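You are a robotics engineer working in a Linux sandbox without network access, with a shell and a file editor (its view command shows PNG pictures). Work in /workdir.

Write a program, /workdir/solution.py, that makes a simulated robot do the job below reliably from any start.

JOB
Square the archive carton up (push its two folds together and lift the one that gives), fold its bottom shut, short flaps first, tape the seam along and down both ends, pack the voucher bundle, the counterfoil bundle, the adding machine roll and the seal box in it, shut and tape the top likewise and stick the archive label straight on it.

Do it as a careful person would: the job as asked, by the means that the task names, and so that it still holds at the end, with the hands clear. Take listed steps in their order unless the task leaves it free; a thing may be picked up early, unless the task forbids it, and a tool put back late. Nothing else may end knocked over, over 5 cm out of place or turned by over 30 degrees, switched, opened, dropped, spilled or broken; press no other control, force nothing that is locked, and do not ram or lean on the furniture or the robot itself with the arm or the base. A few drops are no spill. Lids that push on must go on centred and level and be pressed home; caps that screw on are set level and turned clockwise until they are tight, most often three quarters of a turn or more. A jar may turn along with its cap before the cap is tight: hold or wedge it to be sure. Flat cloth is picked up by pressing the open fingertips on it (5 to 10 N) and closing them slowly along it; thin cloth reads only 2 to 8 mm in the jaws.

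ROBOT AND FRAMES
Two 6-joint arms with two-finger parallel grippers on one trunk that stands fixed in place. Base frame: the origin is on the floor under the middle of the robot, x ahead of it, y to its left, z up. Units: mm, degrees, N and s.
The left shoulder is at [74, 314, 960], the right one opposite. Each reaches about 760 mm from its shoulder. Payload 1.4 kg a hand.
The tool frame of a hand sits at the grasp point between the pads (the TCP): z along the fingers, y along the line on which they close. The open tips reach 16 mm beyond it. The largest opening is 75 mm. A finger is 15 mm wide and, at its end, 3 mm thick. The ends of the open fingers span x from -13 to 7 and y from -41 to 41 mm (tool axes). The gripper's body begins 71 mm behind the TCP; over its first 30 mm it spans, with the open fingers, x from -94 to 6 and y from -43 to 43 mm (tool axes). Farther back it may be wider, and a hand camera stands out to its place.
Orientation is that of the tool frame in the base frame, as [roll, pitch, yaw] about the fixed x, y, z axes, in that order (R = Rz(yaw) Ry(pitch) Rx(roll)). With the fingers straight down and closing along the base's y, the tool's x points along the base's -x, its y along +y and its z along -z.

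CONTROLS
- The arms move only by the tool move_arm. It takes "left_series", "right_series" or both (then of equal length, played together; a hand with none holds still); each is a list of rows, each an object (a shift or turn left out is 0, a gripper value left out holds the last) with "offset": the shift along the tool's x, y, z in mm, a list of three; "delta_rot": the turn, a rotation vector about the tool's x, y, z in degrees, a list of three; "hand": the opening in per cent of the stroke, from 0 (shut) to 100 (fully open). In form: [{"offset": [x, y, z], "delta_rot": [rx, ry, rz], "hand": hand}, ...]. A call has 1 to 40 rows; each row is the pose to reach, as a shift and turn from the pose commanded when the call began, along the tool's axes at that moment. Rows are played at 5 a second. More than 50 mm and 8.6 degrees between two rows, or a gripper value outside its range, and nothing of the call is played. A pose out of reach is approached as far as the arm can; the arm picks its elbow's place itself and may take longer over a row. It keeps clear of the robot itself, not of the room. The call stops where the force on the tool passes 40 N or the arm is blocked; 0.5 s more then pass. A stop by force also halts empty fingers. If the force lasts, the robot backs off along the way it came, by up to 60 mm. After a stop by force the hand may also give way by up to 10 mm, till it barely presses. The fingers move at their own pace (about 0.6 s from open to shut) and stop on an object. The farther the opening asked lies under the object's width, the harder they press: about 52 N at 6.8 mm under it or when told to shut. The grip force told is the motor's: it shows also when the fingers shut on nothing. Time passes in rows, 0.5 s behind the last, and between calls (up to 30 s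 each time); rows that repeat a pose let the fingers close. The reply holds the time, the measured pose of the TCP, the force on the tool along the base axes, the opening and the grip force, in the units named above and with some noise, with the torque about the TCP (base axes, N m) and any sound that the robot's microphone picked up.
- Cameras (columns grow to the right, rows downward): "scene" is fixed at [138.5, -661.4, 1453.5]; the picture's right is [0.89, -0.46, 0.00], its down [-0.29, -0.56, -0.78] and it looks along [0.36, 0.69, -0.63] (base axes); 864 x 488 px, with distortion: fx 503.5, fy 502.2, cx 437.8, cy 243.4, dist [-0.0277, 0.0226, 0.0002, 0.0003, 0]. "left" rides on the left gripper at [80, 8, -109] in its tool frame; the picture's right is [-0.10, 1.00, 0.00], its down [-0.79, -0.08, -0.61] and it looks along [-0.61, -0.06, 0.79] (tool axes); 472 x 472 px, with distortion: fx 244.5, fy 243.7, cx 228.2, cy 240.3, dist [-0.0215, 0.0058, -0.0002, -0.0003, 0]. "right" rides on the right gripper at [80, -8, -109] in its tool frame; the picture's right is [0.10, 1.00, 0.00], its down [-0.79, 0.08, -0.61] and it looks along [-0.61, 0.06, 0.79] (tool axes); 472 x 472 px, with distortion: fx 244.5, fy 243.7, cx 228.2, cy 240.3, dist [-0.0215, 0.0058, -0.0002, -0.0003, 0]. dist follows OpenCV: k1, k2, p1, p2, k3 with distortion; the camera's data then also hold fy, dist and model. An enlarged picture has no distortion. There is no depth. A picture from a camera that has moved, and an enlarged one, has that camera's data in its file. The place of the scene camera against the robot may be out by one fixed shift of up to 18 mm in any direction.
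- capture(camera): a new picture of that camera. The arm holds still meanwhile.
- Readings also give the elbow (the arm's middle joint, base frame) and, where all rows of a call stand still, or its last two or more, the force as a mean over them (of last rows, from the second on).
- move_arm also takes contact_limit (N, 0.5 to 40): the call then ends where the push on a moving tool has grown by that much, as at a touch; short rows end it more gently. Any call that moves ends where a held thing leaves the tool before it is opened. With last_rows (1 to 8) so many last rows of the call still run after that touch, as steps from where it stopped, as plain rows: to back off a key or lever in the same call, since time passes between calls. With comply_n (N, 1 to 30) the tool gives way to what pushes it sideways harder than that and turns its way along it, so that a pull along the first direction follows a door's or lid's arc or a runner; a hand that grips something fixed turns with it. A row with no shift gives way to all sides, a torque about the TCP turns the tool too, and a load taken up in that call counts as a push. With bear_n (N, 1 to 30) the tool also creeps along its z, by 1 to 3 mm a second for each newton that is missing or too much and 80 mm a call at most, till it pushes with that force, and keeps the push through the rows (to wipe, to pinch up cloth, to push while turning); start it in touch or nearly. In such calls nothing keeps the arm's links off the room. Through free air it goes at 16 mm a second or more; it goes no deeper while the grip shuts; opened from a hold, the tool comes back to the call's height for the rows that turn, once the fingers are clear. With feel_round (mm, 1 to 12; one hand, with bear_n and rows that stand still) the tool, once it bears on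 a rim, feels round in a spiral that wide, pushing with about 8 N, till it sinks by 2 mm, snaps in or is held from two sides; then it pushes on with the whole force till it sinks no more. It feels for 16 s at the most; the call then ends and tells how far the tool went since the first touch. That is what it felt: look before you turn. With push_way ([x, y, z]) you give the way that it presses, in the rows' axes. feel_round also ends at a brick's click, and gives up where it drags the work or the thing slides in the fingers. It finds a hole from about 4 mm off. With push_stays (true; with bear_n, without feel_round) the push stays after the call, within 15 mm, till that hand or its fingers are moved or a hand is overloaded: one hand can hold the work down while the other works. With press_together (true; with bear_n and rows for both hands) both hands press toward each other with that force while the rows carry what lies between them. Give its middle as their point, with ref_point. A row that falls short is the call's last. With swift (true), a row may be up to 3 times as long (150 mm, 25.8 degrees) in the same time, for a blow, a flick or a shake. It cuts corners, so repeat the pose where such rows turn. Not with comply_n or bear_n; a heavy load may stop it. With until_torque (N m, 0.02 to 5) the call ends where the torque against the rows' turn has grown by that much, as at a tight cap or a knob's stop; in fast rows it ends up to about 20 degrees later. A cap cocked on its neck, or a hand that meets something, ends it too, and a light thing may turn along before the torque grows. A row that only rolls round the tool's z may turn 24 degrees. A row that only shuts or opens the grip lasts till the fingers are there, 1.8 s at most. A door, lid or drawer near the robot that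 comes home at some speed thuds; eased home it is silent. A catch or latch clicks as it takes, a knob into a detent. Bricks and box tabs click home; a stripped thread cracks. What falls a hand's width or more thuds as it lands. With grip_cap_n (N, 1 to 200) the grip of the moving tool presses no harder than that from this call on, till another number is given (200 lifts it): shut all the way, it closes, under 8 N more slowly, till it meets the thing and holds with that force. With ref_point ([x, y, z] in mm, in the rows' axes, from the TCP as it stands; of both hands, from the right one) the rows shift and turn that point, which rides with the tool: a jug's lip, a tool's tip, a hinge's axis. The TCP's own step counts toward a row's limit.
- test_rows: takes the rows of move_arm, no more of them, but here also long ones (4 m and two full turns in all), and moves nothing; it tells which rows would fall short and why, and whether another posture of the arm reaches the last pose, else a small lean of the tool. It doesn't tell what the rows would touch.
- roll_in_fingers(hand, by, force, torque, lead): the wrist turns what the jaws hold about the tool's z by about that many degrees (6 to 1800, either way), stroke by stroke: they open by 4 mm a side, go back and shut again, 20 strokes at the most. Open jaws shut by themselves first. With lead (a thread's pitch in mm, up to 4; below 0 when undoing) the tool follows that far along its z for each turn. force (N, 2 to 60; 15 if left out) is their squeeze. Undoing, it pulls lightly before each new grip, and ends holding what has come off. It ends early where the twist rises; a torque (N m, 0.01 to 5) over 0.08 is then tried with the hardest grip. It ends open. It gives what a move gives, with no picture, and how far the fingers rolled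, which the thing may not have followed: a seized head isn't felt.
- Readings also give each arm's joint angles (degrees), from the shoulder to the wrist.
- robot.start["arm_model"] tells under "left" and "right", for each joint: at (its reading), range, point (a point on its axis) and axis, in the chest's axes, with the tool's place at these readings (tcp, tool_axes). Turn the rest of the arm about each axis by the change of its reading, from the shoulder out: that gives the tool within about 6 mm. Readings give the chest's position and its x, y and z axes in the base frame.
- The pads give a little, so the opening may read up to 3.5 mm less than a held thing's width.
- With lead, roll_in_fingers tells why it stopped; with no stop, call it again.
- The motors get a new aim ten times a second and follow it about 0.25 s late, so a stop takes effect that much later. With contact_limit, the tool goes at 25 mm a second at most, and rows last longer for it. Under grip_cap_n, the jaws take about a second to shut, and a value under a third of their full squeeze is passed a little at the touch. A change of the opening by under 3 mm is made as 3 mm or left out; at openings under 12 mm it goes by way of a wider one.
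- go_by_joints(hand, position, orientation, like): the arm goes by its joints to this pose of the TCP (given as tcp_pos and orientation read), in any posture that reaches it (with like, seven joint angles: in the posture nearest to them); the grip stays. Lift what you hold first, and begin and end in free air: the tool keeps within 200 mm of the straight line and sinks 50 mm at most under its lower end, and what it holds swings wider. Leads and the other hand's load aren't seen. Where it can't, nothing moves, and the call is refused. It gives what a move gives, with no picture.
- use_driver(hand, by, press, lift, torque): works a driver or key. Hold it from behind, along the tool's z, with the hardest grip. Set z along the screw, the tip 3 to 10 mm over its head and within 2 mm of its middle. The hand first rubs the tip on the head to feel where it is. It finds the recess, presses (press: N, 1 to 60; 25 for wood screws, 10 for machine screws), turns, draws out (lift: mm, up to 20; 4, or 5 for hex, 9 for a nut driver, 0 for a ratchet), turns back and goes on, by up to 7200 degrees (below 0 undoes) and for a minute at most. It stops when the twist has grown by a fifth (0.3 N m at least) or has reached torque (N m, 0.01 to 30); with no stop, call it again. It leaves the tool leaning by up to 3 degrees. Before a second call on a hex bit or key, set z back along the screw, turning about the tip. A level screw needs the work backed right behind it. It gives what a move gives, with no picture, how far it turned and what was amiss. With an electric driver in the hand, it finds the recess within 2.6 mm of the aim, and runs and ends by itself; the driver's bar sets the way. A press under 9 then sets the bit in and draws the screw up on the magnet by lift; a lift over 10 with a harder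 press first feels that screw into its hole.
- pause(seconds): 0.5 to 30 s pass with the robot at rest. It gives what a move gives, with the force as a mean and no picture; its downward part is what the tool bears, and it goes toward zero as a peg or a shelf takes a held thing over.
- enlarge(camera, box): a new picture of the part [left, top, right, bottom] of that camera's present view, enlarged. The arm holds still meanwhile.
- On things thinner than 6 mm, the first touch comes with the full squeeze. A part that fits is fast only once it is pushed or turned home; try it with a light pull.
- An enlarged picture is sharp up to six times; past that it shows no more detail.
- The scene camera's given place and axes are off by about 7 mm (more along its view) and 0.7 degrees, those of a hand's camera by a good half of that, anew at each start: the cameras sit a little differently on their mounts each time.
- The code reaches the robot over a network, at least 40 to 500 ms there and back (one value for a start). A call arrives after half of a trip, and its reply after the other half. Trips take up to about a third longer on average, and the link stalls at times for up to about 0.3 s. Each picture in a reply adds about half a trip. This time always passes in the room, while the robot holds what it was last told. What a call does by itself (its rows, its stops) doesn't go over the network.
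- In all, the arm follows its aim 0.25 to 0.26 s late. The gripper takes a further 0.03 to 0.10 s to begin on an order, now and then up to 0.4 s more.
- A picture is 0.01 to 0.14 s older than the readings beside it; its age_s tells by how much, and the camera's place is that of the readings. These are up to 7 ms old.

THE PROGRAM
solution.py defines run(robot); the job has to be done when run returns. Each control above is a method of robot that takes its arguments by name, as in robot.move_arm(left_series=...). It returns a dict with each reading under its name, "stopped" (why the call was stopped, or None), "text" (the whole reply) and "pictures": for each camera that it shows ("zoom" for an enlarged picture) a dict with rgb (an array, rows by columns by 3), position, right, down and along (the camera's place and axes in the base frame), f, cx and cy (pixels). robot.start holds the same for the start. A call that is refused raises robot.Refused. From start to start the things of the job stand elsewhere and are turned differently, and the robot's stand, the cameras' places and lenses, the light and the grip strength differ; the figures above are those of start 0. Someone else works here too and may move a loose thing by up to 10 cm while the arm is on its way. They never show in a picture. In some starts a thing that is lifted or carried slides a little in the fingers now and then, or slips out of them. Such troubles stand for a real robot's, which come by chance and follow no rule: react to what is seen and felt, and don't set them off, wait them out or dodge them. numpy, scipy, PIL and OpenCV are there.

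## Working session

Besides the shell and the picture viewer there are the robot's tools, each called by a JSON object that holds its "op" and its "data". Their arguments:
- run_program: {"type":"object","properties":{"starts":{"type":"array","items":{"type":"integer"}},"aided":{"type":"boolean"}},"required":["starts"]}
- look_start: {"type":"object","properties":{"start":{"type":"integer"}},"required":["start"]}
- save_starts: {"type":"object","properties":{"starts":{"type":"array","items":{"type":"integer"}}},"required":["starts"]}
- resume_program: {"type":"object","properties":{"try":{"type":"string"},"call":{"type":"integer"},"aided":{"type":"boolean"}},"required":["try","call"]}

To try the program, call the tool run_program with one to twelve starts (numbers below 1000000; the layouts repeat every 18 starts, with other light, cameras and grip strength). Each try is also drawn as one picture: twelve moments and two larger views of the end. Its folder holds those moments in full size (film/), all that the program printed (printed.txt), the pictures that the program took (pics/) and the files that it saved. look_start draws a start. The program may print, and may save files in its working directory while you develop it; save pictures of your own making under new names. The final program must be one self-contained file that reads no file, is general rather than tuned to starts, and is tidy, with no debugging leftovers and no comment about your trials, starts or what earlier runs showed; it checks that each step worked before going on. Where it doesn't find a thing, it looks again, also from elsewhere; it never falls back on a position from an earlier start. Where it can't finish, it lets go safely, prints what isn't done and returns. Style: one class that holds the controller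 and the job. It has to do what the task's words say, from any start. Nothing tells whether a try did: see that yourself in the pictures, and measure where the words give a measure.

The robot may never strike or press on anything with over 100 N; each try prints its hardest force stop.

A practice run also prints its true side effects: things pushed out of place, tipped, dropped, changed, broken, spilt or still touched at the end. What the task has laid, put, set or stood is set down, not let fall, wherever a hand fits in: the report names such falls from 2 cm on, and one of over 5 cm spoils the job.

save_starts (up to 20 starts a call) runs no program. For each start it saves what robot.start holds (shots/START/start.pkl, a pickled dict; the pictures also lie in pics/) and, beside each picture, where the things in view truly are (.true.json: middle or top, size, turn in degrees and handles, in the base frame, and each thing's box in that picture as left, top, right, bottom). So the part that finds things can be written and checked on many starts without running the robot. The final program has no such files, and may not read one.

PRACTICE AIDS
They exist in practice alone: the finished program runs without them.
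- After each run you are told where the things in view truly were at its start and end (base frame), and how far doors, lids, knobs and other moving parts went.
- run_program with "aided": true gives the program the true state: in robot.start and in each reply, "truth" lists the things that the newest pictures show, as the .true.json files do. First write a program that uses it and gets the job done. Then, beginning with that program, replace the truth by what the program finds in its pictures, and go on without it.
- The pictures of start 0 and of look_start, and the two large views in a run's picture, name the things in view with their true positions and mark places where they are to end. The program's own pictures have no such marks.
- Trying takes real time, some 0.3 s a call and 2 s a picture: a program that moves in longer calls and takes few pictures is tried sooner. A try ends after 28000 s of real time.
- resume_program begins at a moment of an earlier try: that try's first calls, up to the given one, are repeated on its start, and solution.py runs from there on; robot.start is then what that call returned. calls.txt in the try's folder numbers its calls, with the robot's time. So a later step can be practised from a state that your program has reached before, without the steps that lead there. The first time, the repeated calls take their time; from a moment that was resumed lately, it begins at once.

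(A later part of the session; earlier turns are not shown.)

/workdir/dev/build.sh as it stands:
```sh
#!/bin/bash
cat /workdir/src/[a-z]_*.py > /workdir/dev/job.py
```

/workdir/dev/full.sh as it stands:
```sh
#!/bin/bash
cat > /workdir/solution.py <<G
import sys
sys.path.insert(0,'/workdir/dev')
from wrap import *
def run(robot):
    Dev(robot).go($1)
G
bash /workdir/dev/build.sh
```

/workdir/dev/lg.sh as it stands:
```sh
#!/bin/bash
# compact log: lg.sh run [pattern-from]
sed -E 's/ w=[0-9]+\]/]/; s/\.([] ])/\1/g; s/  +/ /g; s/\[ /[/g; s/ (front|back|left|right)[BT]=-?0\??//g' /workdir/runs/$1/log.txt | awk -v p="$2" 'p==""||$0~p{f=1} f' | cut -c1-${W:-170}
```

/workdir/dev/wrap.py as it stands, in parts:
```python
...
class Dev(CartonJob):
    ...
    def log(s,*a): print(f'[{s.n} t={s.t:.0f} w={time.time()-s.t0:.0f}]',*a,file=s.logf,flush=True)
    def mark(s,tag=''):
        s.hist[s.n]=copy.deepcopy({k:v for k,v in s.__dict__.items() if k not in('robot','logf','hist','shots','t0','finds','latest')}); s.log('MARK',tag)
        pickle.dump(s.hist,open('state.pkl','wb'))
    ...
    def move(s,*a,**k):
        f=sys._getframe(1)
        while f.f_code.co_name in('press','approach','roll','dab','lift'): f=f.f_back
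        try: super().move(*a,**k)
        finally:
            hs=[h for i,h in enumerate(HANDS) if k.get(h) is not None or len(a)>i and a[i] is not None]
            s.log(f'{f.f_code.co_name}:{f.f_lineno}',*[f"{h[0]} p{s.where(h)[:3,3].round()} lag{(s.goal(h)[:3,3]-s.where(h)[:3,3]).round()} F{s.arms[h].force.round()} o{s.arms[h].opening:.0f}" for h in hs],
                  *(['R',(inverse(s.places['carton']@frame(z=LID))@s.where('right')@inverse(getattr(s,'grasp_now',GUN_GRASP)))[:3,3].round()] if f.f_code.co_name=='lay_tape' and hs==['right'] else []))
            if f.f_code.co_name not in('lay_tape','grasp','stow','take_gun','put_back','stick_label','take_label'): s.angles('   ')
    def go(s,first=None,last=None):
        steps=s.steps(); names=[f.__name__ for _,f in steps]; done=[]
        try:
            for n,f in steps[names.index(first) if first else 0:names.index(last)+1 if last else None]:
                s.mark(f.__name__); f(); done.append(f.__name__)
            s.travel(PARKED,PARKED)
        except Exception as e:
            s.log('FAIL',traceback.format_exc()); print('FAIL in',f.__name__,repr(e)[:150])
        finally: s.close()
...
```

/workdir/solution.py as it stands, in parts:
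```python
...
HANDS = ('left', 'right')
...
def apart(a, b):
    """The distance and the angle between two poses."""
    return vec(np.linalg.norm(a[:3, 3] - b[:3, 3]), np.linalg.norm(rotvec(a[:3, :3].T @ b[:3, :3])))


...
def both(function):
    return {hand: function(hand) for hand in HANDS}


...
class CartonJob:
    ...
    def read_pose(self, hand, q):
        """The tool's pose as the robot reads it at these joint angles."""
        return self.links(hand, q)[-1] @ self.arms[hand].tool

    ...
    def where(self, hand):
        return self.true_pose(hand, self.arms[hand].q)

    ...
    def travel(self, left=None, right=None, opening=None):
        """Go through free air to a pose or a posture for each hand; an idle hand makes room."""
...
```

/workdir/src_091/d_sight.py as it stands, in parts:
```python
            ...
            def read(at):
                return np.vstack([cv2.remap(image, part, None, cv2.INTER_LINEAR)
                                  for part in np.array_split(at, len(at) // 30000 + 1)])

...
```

View /workdir/sheet.png

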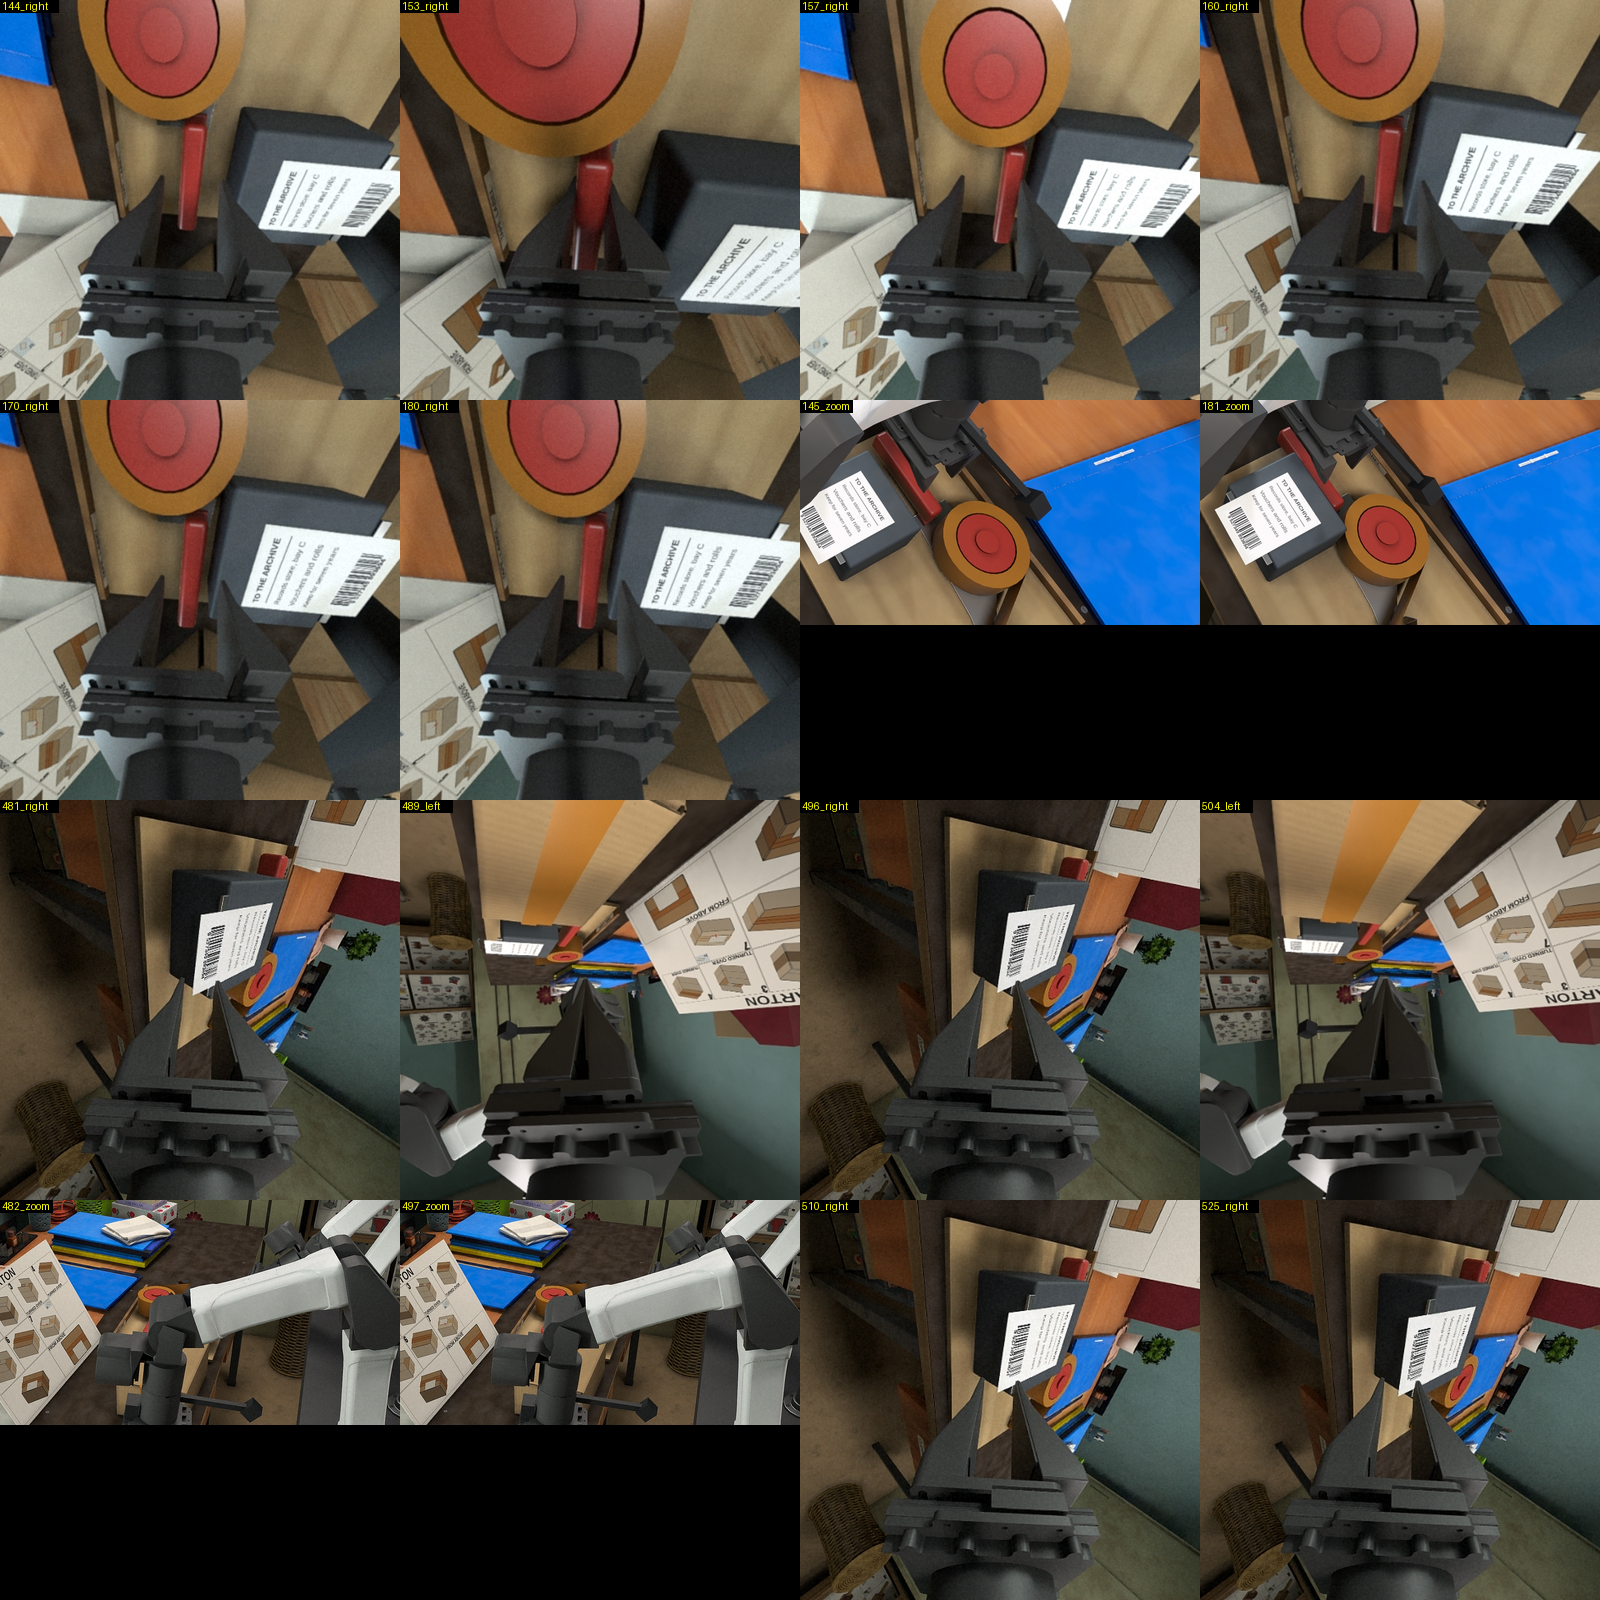

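```bash
cd /workdir
python - <<'E'
f='/workdir/dev/wrap.py'; s=open(f).read()
s=s.replace("""F{s.arms[h].force.round()} o{s.arms[h].opening:.0f}" for h in hs],""","""F{s.arms[h].force.round()} o{s.arms[h].opening:.0f} d{apart(s.arms[h].command,s.read_pose(h,s.arms[h].q))[0]:.0f}" for h in hs],""")
s=s.replace("""    def go(s,first=None,last=None):""","""    def travel(s,*a,**k):
        t=s.t; q0=both(lambda h:s.arms[h].q)
        try: super().travel(*a,**k)
        finally: s.log('travel',sys._getframe(1).f_code.co_name,'%.0fs'%(s.t-t),*[f"{h[0]} p{s.where(h)[:3,3].round()} q{s.arms[h].q.round()} dq{abs(s.arms[h].goal_q-s.arms[h].q).max():.0f}" for h in HANDS if abs(q0[h]-s.arms[h].q).max()>1])
    def pack_good(s,name): s.mark(name); super().pack_good(name)
    def take_gun(s): s.mark('take_gun'); super().take_gun()
    def go(s,first=None,last=None):""")
open(f,'w').write(s)
E
bash dev/full.sh; cat solution.py
```

```text
import sys
sys.path.insert(0,'/workdir/dev')
from wrap import *
def run(robot):
    Dev(robot).go()
```

{"op": "run_program", "data": {"starts": [112,110,123,132], "aided": true}}

```text
start 112: the program ran to its end; ended at 715 s after 398 calls; force stops 1, the hardest at 52 N; side effects: seal box is still touched; picture: runs/095_start112/film.png
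truly, at the start (base frame, mm): voucher bundle middle [443.0, 370.0, 776.0], turned -90.0 degrees; archive carton inside top [490.0, 140.0, 828.0], turned -90.0 degrees; counterfoil bundle middle [641.0, 370.0, 774.0], turned -90.0 degrees; adding machine roll middle [542.0, 414.0, 781.0], turned -90.0 degrees; seal box middle [542.0, 326.0, 777.0], turned -90.0 degrees; archive label middle [463.0, -250.0, 837.0], turned -90.0 degrees; archive carton back bottom flap middle [446.0, -10.0, 761.0], turned to 0.0 degrees (shut 90.0, open 0.0); archive carton right bottom flap middle [450.0, -45.0, 754.0], turned to -0.0 degrees (shut 90.0, open 0.0); archive carton front bottom flap middle [446.0, 140.0, 752.0], turned to 0.0 degrees (shut 90.0, open 0.0); archive carton back wall middle [530.0, -10.0, 761.0], turned to 178.0 degrees (shut 90.0, open 0.0); archive carton right wall middle [530.0, -45.0, 754.0], turned to 2.0 degrees (shut 90.0, open 0.0); archive carton left bottom flap middle [450.0, 175.0, 758.0], turned to 0.0 degrees (shut 90.0, open 0.0); label feeder middle [489.0, -250.0, 799.0], turned -90.0 degrees; archive carton left wall middle [530.0, 175.0, 758.0], turned to 2.0 degrees (shut 90.0, open 0.0); archive carton back top flap middle [614.0, -10.0, 761.0], turned to 0.0 degrees (shut 90.0, open 0.0); archive carton right top flap middle [610.0, -45.0, 754.0], turned to -0.0 degrees (shut 90.0, open 0.0)
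truly, at the end (base frame, mm): archive carton middle [555.0, 3.0, 797.0], turned -93.0 degrees; voucher bundle middle [520.0, 15.0, 771.0], turned 89.0 degrees; counterfoil bundle middle [462.0, 9.0, 769.0], turned -90.0 degrees; adding machine roll middle [512.0, 22.0, 804.0], turned 88.0 degrees; seal box middle [551.0, 329.0, 782.0], turned 71.0 degrees; archive label middle [463.0, -250.0, 837.0], turned -90.0 degrees; goods board middle [545.0, 370.0, 764.0], turned -90.0 degrees; archive carton left wall middle [483.0, 115.0, 797.0], turned to 87.4 degrees (shut 90.0, open 0.0); archive carton left top flap middle [483.0, 115.0, 877.0], turned to -1.4 degrees (shut 90.0, open 0.0); label feeder middle [489.0, -250.0, 799.0], turned -90.0 degrees; archive carton left bottom flap middle [483.0, 76.0, 756.0], turned to 89.9 degrees (shut 90.0, open 0.0); stationery drawer middle [514.0, 100.0, 637.0], slid to 0.0 (shut 0.0, open 270.0); index card middle [810.0, 420.0, 751.0], turned -87.0 degrees; tape board middle [545.0, -320.0, 764.0], turned -90.0 degrees; archive carton right top flap middle [473.0, -109.0, 877.0], turned to 0.7 degrees (shut 90.0, open 0.0); red tape gun middle [609.0, -318.0, 791.0], turned -90.0 degrees
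truly, parts that move: archive carton back bottom flap turns from 90 (shut) to 0 (open) degrees: 0 at the start, -6.2 to 90.3 on the way, 90.2 at the end; archive carton right bottom flap turns from 90 (shut) to 0 (open) degrees: -0 at the start, -0 to 160.3 on the way, 89.9 at the end; archive carton front bottom flap turns from 90 (shut) to 0 (open) degrees: 0 at the start, 0 to 90.4 on the way, 90.2 at the end; archive carton back wall turns from 90 (shut) to 0 (open) degrees: 178 at the start, 45 to 178 on the way, 92.6 at the end; archive carton right wall turns from 90 (shut) to 0 (open) degrees: 2 at the start, 2 to 135 on the way, 87.4 at the end; archive carton left bottom flap turns from 90 (shut) to 0 (open) degrees: 0 at the start, -0.9 to 165.2 on the way, 89.9 at the end; archive carton left wall turns from 90 (shut) to 0 (open) degrees: 2 at the start, 2 to 135 on the way, 87.4 at the end; archive carton back top flap turns from 90 (shut) to 0 (open) degrees: 0 at the start, -0.4 to 2.3 on the way, -0.3 at the end
Trouble: stopped in row 8 (left hand): the force on the tool passed its limit at 52 N (the readings are from after the stop); the commanded pose is now the measured one
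Trouble: the counterfoil bundle does not go down
Trouble: the fingers missed the seal box
Trouble: the fingers missed the seal box
Trouble: the fingers missed the seal box
FAIL in pack RuntimeError('the fingers missed the seal box')

start 110: the program ran to its end; ended at 854 s after 390 calls; force stops 0; side effects: none; picture: runs/095_start110/film.png
truly, at the start (base frame, mm): archive carton middle [495.0, 0.0, 752.0], turned -84.0 degrees; voucher bundle middle [424.0, 219.0, 776.0], turned -88.0 degrees; archive carton inside top [456.0, -4.0, 828.0], turned -84.0 degrees; counterfoil bundle middle [622.0, 226.0, 774.0], turned -88.0 degrees; adding machine roll middle [522.0, 267.0, 781.0], turned -88.0 degrees; seal box middle [525.0, 179.0, 777.0], turned -88.0 degrees; archive label middle [442.0, -396.0, 837.0], turned -90.0 degrees; archive carton back bottom flap middle [427.0, -158.0, 761.0], turned to 0.0 degrees (shut 90.0, open 0.0); archive carton right bottom flap middle [434.0, -192.0, 754.0], turned to -0.0 degrees (shut 90.0, open 0.0); archive carton front bottom flap middle [412.0, -9.0, 752.0], turned to 0.0 degrees (shut 90.0, open 0.0); archive carton left bottom flap middle [412.0, 27.0, 758.0], turned to 0.0 degrees (shut 90.0, open 0.0); archive carton back wall middle [510.0, -149.0, 761.0], turned to 178.0 degrees (shut 90.0, open 0.0); archive carton right wall middle [514.0, -184.0, 754.0], turned to 2.0 degrees (shut 90.0, open 0.0); archive carton left wall middle [492.0, 35.0, 758.0], turned to 2.0 degrees (shut 90.0, open 0.0); archive carton back top flap middle [594.0, -141.0, 761.0], turned to 0.0 degrees (shut 90.0, open 0.0); archive carton right top flap middle [593.0, -176.0, 754.0], turned to -0.0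 degrees (shut 90.0, open 0.0)
truly, at the end (base frame, mm): archive carton middle [535.0, -38.0, 797.0], turned -94.0 degrees; voucher bundle middle [497.0, -26.0, 771.0], turned -93.0 degrees; adding machine roll middle [499.0, -30.0, 804.0], turned -91.0 degrees; seal box middle [438.0, -32.0, 794.0], turned 177.0 degrees; archive label middle [442.0, -396.0, 837.0], turned -90.0 degrees; archive carton right top flap middle [452.0, -110.0, 840.0], turned to 88.9 degrees (shut 90.0, open 0.0); archive carton left top flap middle [464.0, 37.0, 840.0], turned to 88.6 degrees (shut 90.0, open 0.0); archive carton back top flap middle [411.0, -37.0, 868.0], turned to 50.1 degrees (shut 90.0, open 0.0); archive carton right wall middle [451.0, -148.0, 797.0], turned to 87.4 degrees (shut 90.0, open 0.0); archive carton left wall middle [465.0, 75.0, 797.0], turned to 87.4 degrees (shut 90.0, open 0.0); archive carton front top flap middle [509.0, -37.0, 871.0], turned to 43.1 degrees (shut 90.0, open 0.0); archive carton back wall middle [381.0, -35.0, 797.0], turned to 92.6 degrees (shut 90.0, open 0.0); archive carton left bottom flap middle [464.0, 37.0, 755.0], turned to 89.7 degrees (shut 90.0, open 0.0); goods board middle [526.0, 223.0, 764.0], turned -88.0 degrees; label feeder middle [468.0, -396.0, 799.0], turned -90.0 degrees; tape board middle [524.0, -466.0, 764.0], turned -90.0 degrees
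truly, parts that move: archive carton back bottom flap turns from 90 (shut) to 0 (open) degrees: 0 at the start, -7.3 to 90.3 on the way, 90 at the end; archive carton right bottom flap turns from 90 (shut) to 0 (open) degrees: -0 at the start, -0 to 159.9 on the way, 89.7 at the end; archive carton front bottom flap turns from 90 (shut) to 0 (open) degrees: 0 at the start, 0 to 90.4 on the way, 90 at the end; archive carton left bottom flap turns from 90 (shut) to 0 (open) degrees: 0 at the start, 0 to 161.1 on the way, 89.7 at the end; archive carton back wall turns from 90 (shut) to 0 (open) degrees: 178 at the start, 45 to 178 on the way, 92.6 at the end; archive carton right wall turns from 90 (shut) to 0 (open) degrees: 2 at the start, 2 to 135 on the way, 87.4 at the end; archive carton left wall turns from 90 (shut) to 0 (open) degrees: 2 at the start, 2 to 135 on the way, 87.4 at the end; archive carton back top flap turns from 90 (shut) to 0 (open) degrees: 0 at the start, -0.4 to 89.1 on the way, 50.1 at the end
Trouble: stopped in row 2 (right hand): the arm was blocked (hand on something outside); the commanded pose is now the measured one
Trouble: a long flap does not give
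Trouble: stopped in row 2 (right hand): the arm was blocked (hand on something outside); the commanded pose is now the measured one
Trouble: stopped in row 2 (right hand): the arm was blocked (hand on something outside); the commanded pose is now the measured one
Trouble: stopped in row 2 (right hand): the arm was blocked (hand on something outside); the commanded pose is now the measured one
FAIL in fold_top RuntimeError('the flaps do not stay down')

start 123: the program ran to its end; ended at 926 s after 486 calls; force stops 0; side effects: none; picture: runs/095_start123/film.png
truly, at the start (base frame, mm): archive carton middle [500.0, 95.0, 752.0], turned -71.0 degrees; voucher bundle middle [469.0, 326.0, 776.0], turned -93.0 degrees; archive carton inside top [462.0, 82.0, 828.0], turned -71.0 degrees; counterfoil bundle middle [666.0, 316.0, 774.0], turned -93.0 degrees; adding machine roll middle [570.0, 365.0, 781.0], turned -93.0 degrees; seal box middle [565.0, 277.0, 777.0], turned -93.0 degrees; archive label middle [443.0, -292.0, 837.0], turned -91.0 degrees; archive carton front bottom flap middle [421.0, 67.0, 752.0], turned to 0.0 degrees (shut 90.0, open 0.0); archive carton left bottom flap middle [413.0, 102.0, 758.0], turned to 0.0 degrees (shut 90.0, open 0.0); archive carton back bottom flap middle [469.0, -74.0, 761.0], turned to 0.0 degrees (shut 90.0, open 0.0); archive carton right bottom flap middle [484.0, -106.0, 754.0], turned to -0.0 degrees (shut 90.0, open 0.0); archive carton left wall middle [488.0, 128.0, 758.0], turned to 2.0 degrees (shut 90.0, open 0.0); archive carton back wall middle [549.0, -47.0, 761.0], turned to 178.0 degrees (shut 90.0, open 0.0); label feeder middle [469.0, -292.0, 799.0], turned -91.0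 degrees; goods board middle [570.0, 321.0, 764.0], turned -93.0 degrees; archive carton left top flap middle [564.0, 154.0, 758.0], turned to 0.0 degrees (shut 90.0, open 0.0)
truly, at the end (base frame, mm): archive carton middle [547.0, -36.0, 797.0], turned -92.0 degrees; archive label middle [443.0, -292.0, 837.0], turned -91.0 degrees; archive carton front top flap middle [509.0, -35.0, 843.0], turned to 90.0 degrees (shut 90.0, open 0.0); archive carton right top flap middle [466.0, -110.0, 838.0], turned to 91.9 degrees (shut 90.0, open 0.0); archive carton back top flap middle [432.0, -39.0, 843.0], turned to 90.3 degrees (shut 90.0, open 0.0); archive carton left top flap middle [475.0, 37.0, 839.0], turned to 89.9 degrees (shut 90.0, open 0.0); archive carton right wall middle [466.0, -149.0, 797.0], turned to 87.5 degrees (shut 90.0, open 0.0); archive carton back wall middle [394.0, -37.0, 797.0], turned to 92.5 degrees (shut 90.0, open 0.0); archive carton left wall middle [474.0, 75.0, 797.0], turned to 87.5 degrees (shut 90.0, open 0.0); label feeder middle [469.0, -292.0, 799.0], turned -91.0 degrees; carton leaflet middle [808.0, -20.0, 883.0], turned -95.0 degrees; stationery drawer middle [514.0, 50.0, 637.0], slid to 0.0 (shut 0.0, open 270.0); tape board middle [524.0, -363.0, 764.0], turned -91.0 degrees; goods board middle [570.0, 321.0, 764.0], turned -93.0 degrees; red tape gun middle [586.0, -368.0, 791.0], turned -91.0 degrees
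truly, parts that move: archive carton front bottom flap turns from 90 (shut) to 0 (open) degrees: 0 at the start, 0 to 90.4 on the way, 90 at the end; archive carton left bottom flap turns from 90 (shut) to 0 (open) degrees: 0 at the start, 0 to 164.5 on the way, 89.7 at the end; archive carton back bottom flap turns from 90 (shut) to 0 (open) degrees: 0 at the start, -7.7 to 90.4 on the way, 90 at the end; archive carton right bottom flap turns from 90 (shut) to 0 (open) degrees: -0 at the start, -0 to 162.5 on the way, 89.7 at the end; archive carton left wall turns from 90 (shut) to 0 (open) degrees: 2 at the start, 2 to 135 on the way, 87.5 at the end; archive carton back wall turns from 90 (shut) to 0 (open) degrees: 178 at the start, 45 to 178 on the way, 92.5 at the end; archive carton left top flap turns from 90 (shut) to 0 (open) degrees: 0 at the start, -3 to 106.2 on the way, 89.9 at the end; archive carton front top flap turns from 90 (shut) to 0 (open) degrees: 0 at the start, -4.9 to 90.3 on the way, 90 at the end
Trouble: the label is not in the fingers
Trouble: the label is not in the fingers
Trouble: the label is not in the fingers
FAIL in stick_label RuntimeError('the label is not in the fingers')

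start 132: the program ran to its end; ended at 673 s after 363 calls; force stops 0; side effects: none; picture: runs/095_start132/film.png
truly, at the start (base frame, mm): archive carton middle [480.0, 90.0, 752.0], turned -90.0 degrees; voucher bundle middle [393.0, 320.0, 776.0], turned -90.0 degrees; archive carton inside top [440.0, 90.0, 828.0], turned -90.0 degrees; counterfoil bundle middle [591.0, 320.0, 774.0], turned -90.0 degrees; adding machine roll middle [492.0, 364.0, 781.0], turned -90.0 degrees; seal box middle [492.0, 276.0, 777.0], turned -90.0 degrees; archive label middle [413.0, -300.0, 837.0], turned -90.0 degrees; archive carton back bottom flap middle [396.0, -60.0, 761.0], turned to 0.0 degrees (shut 90.0, open 0.0); archive carton right bottom flap middle [400.0, -95.0, 754.0], turned to -0.0 degrees (shut 90.0, open 0.0); archive carton left bottom flap middle [400.0, 125.0, 758.0], turned to 0.0 degrees (shut 90.0, open 0.0); archive carton front bottom flap middle [396.0, 90.0, 752.0], turned to 0.0 degrees (shut 90.0, open 0.0); archive carton back wall middle [480.0, -60.0, 761.0], turned to 178.0 degrees (shut 90.0, open 0.0); goods board middle [495.0, 320.0, 764.0], turned -90.0 degrees; archive carton right wall middle [480.0, -95.0, 754.0], turned to 2.0 degrees (shut 90.0, open 0.0); archive carton left wall middle [480.0, 125.0, 758.0], turned to 2.0 degrees (shut 90.0, open 0.0); label feeder middle [439.0, -300.0, 799.0], turned -90.0 degrees
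truly, at the end (base frame, mm): archive carton middle [515.0, -52.0, 797.0], turned -91.0 degrees; counterfoil bundle middle [410.0, -37.0, 768.0], turned -89.0 degrees; adding machine roll middle [474.0, -43.0, 804.0], turned 91.0 degrees; seal box middle [410.0, -43.0, 795.0], turned -178.0 degrees; archive label middle [413.0, -300.0, 837.0], turned -90.0 degrees; archive carton back top flap middle [363.0, -51.0, 881.0], turned to 1.4 degrees (shut 90.0, open 0.0); archive carton right top flap middle [438.0, -126.0, 847.0], turned to 77.5 degrees (shut 90.0, open 0.0); archive carton left top flap middle [440.0, 23.0, 849.0], turned to 75.6 degrees (shut 90.0, open 0.0); archive carton right wall middle [437.0, -164.0, 797.0], turned to 89.6 degrees (shut 90.0, open 0.0); archive carton left wall middle [440.0, 60.0, 797.0], turned to 89.6 degrees (shut 90.0, open 0.0); archive carton front top flap middle [509.0, -52.0, 881.0], turned to 9.9 degrees (shut 90.0, open 0.0); archive carton back wall middle [362.0, -51.0, 797.0], turned to 90.3 degrees (shut 90.0, open 0.0); label feeder middle [439.0, -300.0, 799.0], turned -90.0 degrees; archive carton left bottom flap middle [440.0, 22.0, 755.0], turned to 89.7 degrees (shut 90.0, open 0.0); tape board middle [495.0, -370.0, 764.0], turned -90.0 degrees; red tape gun middle [557.0, -367.0, 791.0], turned -90.0 degrees
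truly, parts that move: archive carton back bottom flap turns from 90 (shut) to 0 (open) degrees: 0 at the start, -7.3 to 90.3 on the way, 90 at the end; archive carton right bottom flap turns from 90 (shut) to 0 (open) degrees: -0 at the start, -0 to 158.6 on the way, 89.7 at the end; archive carton left bottom flap turns from 90 (shut) to 0 (open) degrees: 0 at the start, 0 to 162.3 on the way, 89.7 at the end; archive carton front bottom flap turns from 90 (shut) to 0 (open) degrees: 0 at the start, 0 to 90.3 on the way, 90 at the end; archive carton back wall turns from 90 (shut) to 0 (open) degrees: 178 at the start, 45 to 178 on the way, 90.3 at the end; archive carton right wall turns from 90 (shut) to 0 (open) degrees: 2 at the start, 2 to 135 on the way, 89.6 at the end; archive carton left wall turns from 90 (shut) to 0 (open) degrees: 2 at the start, 2 to 135 on the way, 89.6 at the end; archive carton left top flap turns from 90 (shut) to 0 (open) degrees: 0 at the start, -1.7 to 101.3 on the way, 75.6 at the end
Trouble: a long flap does not give
Trouble: stopped in row 4 (right hand): the arm was blocked (hand on something outside); the commanded pose is now the measured one
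Trouble: stopped in row 4 (right hand): the arm was blocked (hand on something outside); the commanded pose is now the measured one
Trouble: stopped in row 4 (right hand): the arm was blocked (hand on something outside); the commanded pose is now the measured one
FAIL in fold_top RuntimeError('the flaps do not stay down')
```

```bash
cd /workdir
W=190 bash dev/lg.sh 095_start132 'MARK fold_top' | head -75
```

```text
[294 t=556] MARK fold_top
[295 t=561] travel approach 5s l p[430 122 908] q[18 18 105 38 59 -67] dq1 r p[432 -182 909] q[8 20 99 52 53 -81] dq0
[296 t=562] fold_short_flaps:1213 l p[431 94 907] lag[2 -2 1] F[-0 1 1] o0 d3 r p[434 -160 908] lag[0 7 -0] F[-0 -1 -0] o0 d7
[296 t=562] carton [508.0, -32.0, 797.0] -91.0 90 296 backB=90 backW=92 frontB=90? frontT=1 leftB=89 leftW=87 manila folder cover=0? rightB=89 rightT=4 rightW=87
[297 t=563] fold:1207 l p[429 77 903] lag[4 -4 2] F[-1 4 1] o0 d19 r p[435 -136 908] lag[-1 3 -2] F[0 -4 1] o0 d17
[297 t=563] carton [508.0, -32.0, 797.0] -91.0 90 297 backB=90 backW=92 frontB=90 frontT=1 leftB=89 leftT=15 leftW=87 manila folder cover=0? rightB=89 rightT=24 rightW=87
[298 t=564] fold:1207 l p[430 52 890] lag[3 -1 4] F[2 4 2] o0 d17 r p[434 -112 889] lag[-0 0 4] F[0 -3 2] o0 d16
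[298 t=564] carton [508.0, -32.0, 797.0] -91.0 90 298 backB=90 backW=92 frontB=90 frontT=1 leftB=89 leftT=44 leftW=87 manila folder cover=0? rightB=89 rightT=51 rightW=87
[299 t=566] fold:1207 l p[430 40 871] lag[2 -4 4] F[1 2 6] o0 d21 r p[433 -101 869] lag[0 4 4] F[-0 -4 4] o0 d18
[299 t=566] carton [508.0, -32.0, 797.0] -91.0 90 299 backB=90 backW=92 frontB=90 leftB=89 leftT=71 leftW=87 manila folder cover=0? rightB=89 rightT=76 rightW=87
[300 t=567] fold:1207 l p[429 34 847] lag[4 -5 8] F[-2 0 4] o0 d25 r p[430 -96 844] lag[4 6 9] F[1 -0 3] o0 d20
[300 t=567] carton [508.0, -32.0, 797.0] -91.0 90 300 backB=90 backW=92 frontB=90 leftB=89 leftT=100 leftW=87 manila folder cover=0? rightB=89 rightT=102 rightW=87
[301 t=568] fold:1207 r p[431 -97 823] lag[3 3 2] F[-1 0 2] o0 d16
[301 t=568] carton [508.0, -32.0, 797.0] -91.0 90 301 backB=90 backW=92 frontB=90 leftB=89 leftT=100 leftW=87 manila folder cover=0? rightB=89 rightT=121 rightW=87
[302 t=569] fold:1207 r p[436 -104 813] lag[-2 -0 -3] F[-1 1 2] o0 d24
[302 t=569] carton [508.0, -32.0, 797.0] -91.0 90 302 backB=90 backW=92 frontB=90 leftB=89 leftT=100 leftW=87 manila folder cover=0? rightB=89 rightT=133 rightW=87
[303 t=572] fold:1207 r p[445 -104 812] lag[-11 -15 -12] F[0 4 5] o0 d42
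[303 t=572] carton [508.0, -32.0, 797.0] -91.0 90 303 backB=90 backW=92 frontB=90 leftB=89 leftT=100 leftW=87 manila folder cover=0? rightB=89 rightT=134 rightW=87
[304 t=576] fold_short_flaps:1217 r p[433 -154 938] lag[1 -1 3] F[0 1 -1] o0 d3
[304 t=576] carton [508.0, -32.0, 797.0] -91.0 90 304 backB=90 backW=92 frontB=90 leftB=89 leftT=100 leftW=87 manila folder cover=0? rightB=89 rightT=77 rightW=87
[305 t=577] fold_short:1271 l p[438 34 846] lag[-5 -5 9] F[1 -1 3] o0 d16
[305 t=577] carton [508.0, -32.0, 797.0] -91.0 90 305 backB=90 backW=92 frontB=90 leftB=89 leftT=101 leftW=87 manila folder cover=0? rightB=89 rightT=77 rightW=87
[306 t=580] travel approach 3s r p[537 -37 932] q[23 26 101 1 56 -68] dq0
[307 t=581] plough:1235 r p[531 -38 914] lag[-2 0 -6] F[2 -1 1] o0 d6
[307 t=581] carton [508.0, -32.0, 797.0] -91.0 90 307 backB=90 backW=92 frontB=90 leftB=89 leftT=101 leftW=87 manila folder cover=0? rightB=89 rightT=77 rightW=87
[308 t=582] plough:1238 r p[513 -37 911] lag[-3 -0 -5] F[3 -1 7] o0 d61
[308 t=582] carton [508.0, -32.0, 797.0] -91.0 90 308 backB=90 backW=92 frontB=90 frontT=13 leftB=89 leftT=101 leftW=87 manila folder cover=0? rightB=89 rightT=77 rightW=87
[309 t=584] plough:1238 r p[499 -36 908] lag[-10 -1 -11] F[5 -1 7] o0 d74
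[309 t=584] carton [508.0, -32.0, 797.0] -91.0 90 309 backB=90 backW=92 frontB=90 frontT=23 leftB=89 leftT=101 leftW=87 manila folder cover=0? rightB=89 rightT=77 rightW=87
[310 t=585] plough:1238 r p[493 -37 908] lag[-22 -1 -27] F[6 -1 8] o0 d90
[310 t=585] carton [504.0, -32.0, 797.0] -92.0 90 310 backB=90 backW=92 frontB=90 frontT=24 leftB=89 leftT=101 leftW=87 manila folder cover=0? rightB=89 rightT=77 rightW=87
[310 t=585] TROUBLE RuntimeError: a long flap does not give [('fold_short', 1272), ('plough', 1241)]
[311 t=586] let_go:1010 l p[441 29 852] lag[-3 4 -6] F[0 0 1] o0 d8
[311 t=586] carton [504.0, -32.0, 797.0] -92.0 90 311 backB=90 backW=92 frontB=90 frontT=24 leftB=89 leftT=95 leftW=87 manila folder cover=0? rightB=89 rightT=78 rightW=87
[312 t=588] let_go:1014 l p[427 49 933] lag[-1 -2 3] F[-0 1 -1] o0 d3
[312 t=588] carton [504.0, -32.0, 797.0] -92.0 90 312 backB=90 backW=92 frontB=90 frontT=25 leftB=89 leftT=90 leftW=87 manila folder cover=0? rightB=89 rightT=78 rightW=87
[313 t=590] let_go:1010 r p[499 -36 917] lag[-7 0 -10] F[0 -0 0] o0 d12
[313 t=590] carton [504.0, -32.0, 797.0] -92.0 90 313 backB=90 backW=92 frontB=90 frontT=15 leftB=89 leftT=88 leftW=87 manila folder cover=0? rightB=89 rightT=77 rightW=87
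[314 t=592] let_go:1014 r p[475 -61 988] lag[0 1 2] F[-1 -0 -1] o0 d3
[314 t=592] carton [504.0, -33.0, 797.0] -92.0 90 314 backB=90 backW=92 frontB=90 frontT=11 leftB=89 leftT=87 leftW=87 manila folder cover=0? rightB=89 rightT=77 rightW=87
[315 t=594] travel attempt 2s l p[361 110 999] q[23 -9 119 31 64 -28] dq0 r p[361 -171 998] q[11 -13 121 37 55 -41] dq0
[318 t=594] score 0.37 1 from guess [4.3 1.5]
[318 t=594] FOUND carton 1 [432.7 -33 797.3] -1.5 err [4.6 -2.7] 0.5 age 0
[318 t=594] carton [504.0, -33.0, 797.0] -92.0 90 318 backB=90? backW=92 frontB=90? frontT=11 leftB=89? leftT=87 leftW=87 manila folder cover=0? rightB=89 rightT=77 rightW=87
[319 t=604] travel approach 10s l p[320 -32 935] q[34 19 111 20 52 46] dq0 r p[533 -42 931] q[23 25 104 -0 57 -67] dq1
[320 t=605] plough:1235 l p[329 -34 918] lag[1 0 -5] F[-2 1 1] o0 d5 r p[525 -42 913] lag[0 0 -4] F[-0 -1 0] o0 d4
[320 t=605] carton [504.0, -33.0, 797.0] -92.0 90 320 backB=90 backW=92 frontB=90 frontT=11 leftB=89? leftT=87 leftW=87 manila folder cover=0? rightB=89? rightT=77 rightW=87
[321 t=606] plough:1238 l p[333 -33 918] lag[17 -1 -7] F[-7 3 7] o0 d41 r p[504 -43 904] lag[1 1 2] F[4 0 7] o0 d53
[321 t=606] carton [504.0, -33.0, 797.0] -92.0 90 321 backB=90 backT=1 backW=92 frontB=90 frontT=23 leftB=89? leftT=87 leftW=87 manila folder cover=0? rightB=89? rightT=77 rightW=87
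[322 t=608] plough:1238 l p[337 -33 920] lag[34 -2 -18] F[-14 8 13] o0 d63 r p[498 -43 908] lag[-13 2 -11] F[6 -0 6] o0 d76
[322 t=608] carton [505.0, -34.0, 797.0] -92.0 90 322 backB=90 backT=3 backW=92 frontB=90 frontT=22 leftB=89? leftT=87 leftW=87 manila folder cover=0? rightB=89? rightT=77 rightW=87
[323 t=610] STOP move_arm stopped in row 4 (right hand): the arm was blocked (hand on something outside); the commanded pose is now the measured one
[323 t=610] l p [334.6 -39.1 927.8] lag [0 0 0] 0.0 F [-0.1 0.2 -0.7] op 0.0
[323 t=610] r p [507.5 -46.3 924.1] lag [0 0 0] 0.0 F [0.7 0.1 -0.8] op 0.0
[323 t=610] plough:1238 l p[335 -39 928] lag[0 0 0] F[-0 0 -1] o0 d0 r p[508 -46 924] lag[0 0 0] F[1 0 -1] o0 d0
[323 t=610] carton [512.0, -39.0, 797.0] -90.0 90 323 backB=90 backT=1 backW=91 frontB=90 frontT=9 leftB=89? leftT=84 leftW=88 manila folder cover=0? rightB=89? rightT=77 rightW=88
[323 t=610] TROUBLE RuntimeError: stopped in row 4 (right hand): the arm was blocked (hand on something outside); the commanded pose is now the measured one [('fold_long_flaps', 1244), ('plo
[324 t=611] let_go:1010 l p[339 -39 924] lag[-5 0 4] F[-1 -1 0] o0 d6
[324 t=611] carton [512.0, -38.0, 797.0] -90.0 90 324 backB=90 backT=1 backW=91 frontB=90 frontT=9 leftB=89? leftT=84 leftW=88 manila folder cover=0? rightB=89? rightT=77 rightW=88
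[325 t=613] let_go:1014 l p[343 -16 991] lag[-7 1 9] F[-0 -0 -1] o0 d12
[325 t=613] carton [512.0, -38.0, 797.0] -90.0 90 325 backB=90? backT=1 backW=91 frontB=90 frontT=10 leftB=89? leftT=84 leftW=88 manila folder cover=0? rightB=89 rightT=77 rightW=88
[326 t=614] let_go:1010 r p[506 -47 922] lag[0 0 0] F[0 -1 1] o0 d0
[326 t=614] carton [512.0, -38.0, 797.0] -90.0 90 326 backB=90? backT=1 backW=91 frontB=90 frontT=10 leftB=89? leftT=84 leftW=88 manila folder cover=0? rightB=89 rightT=77 rightW=88
[327 t=616] let_go:1014 r p[475 -69 980] lag[5 0 15] F[-1 -1 0] o0 d16
[327 t=616] carton [512.0, -39.0, 797.0] -90.0 90 327 backB=90? backT=1 backW=91 frontB=90 frontT=10 leftB=89? leftT=84 leftW=88 manila folder cover=0? rightB=89 rightT=77 rightW=88
[330 t=620] travel attempt 5s l p[355 112 1003] q[23 -10 120 32 64 -27] dq0 r p[355 -178 1003] q[10 -14 120 40 54 -42] dq0
[333 t=620] score 0.38 1 from guess [9.6 1.2]
[333 t=620] FOUND carton 1 [439.6 -39.6 797.3] -0.2 err [3.6 -0.6] -0.2 age 0
[333 t=620] carton [512.0, -39.0, 797.0] -90.0 90 333 backB=90? backT=1 backW=91 frontB=90? frontT=10 leftB=89? leftT=84 leftW=88 manila folder cover=0? rightB=89 rightT=77 rightW=88
[334 t=629] travel approach 9s l p[329 -40 935] q[35 20 109 19 53 48] dq1 r p[541 -49 931] q[22 26 102 2 55 -69] dq0
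[335 t=631] plough:1235 l p[336 -43 917] lag[2 1 -4] F[-1 1 1] o0 d4 r p[533 -47 912] lag[-0 1 -3] F[0 -0 1] o0 d3
[335 t=631] carton [512.0, -39.0, 797.0] -90.0 90 335 backB=90 backT=1 backW=91 frontB=90 frontT=10 leftB=89? leftT=84 leftW=88 manila folder cover=0? rightB=89? rightT=77 rightW=88
[336 t=632] plough:1238 l p[345 -42 916] lag[12 -0 -5] F[-7 3 5] o0 d37 r p[516 -48 907] lag[-3 1 -1] F[6 0 4] o0 d57
[336 t=632] carton [512.0, -40.0, 797.0] -90.0 90 336 backB=90 backT=7 backW=91 frontB=90 frontT=18 leftB=89? leftT=84 leftW=88 manila folder cover=0? rightB=89? rightT=77 rightW=88
[337 t=633] plough:1238 l p[350 -43 918] lag[28 0 -16] F[-11 7 12] o0 d58 r p[507 -49 910] lag[-15 2 -13] F[6 2 6] o0 d79
```

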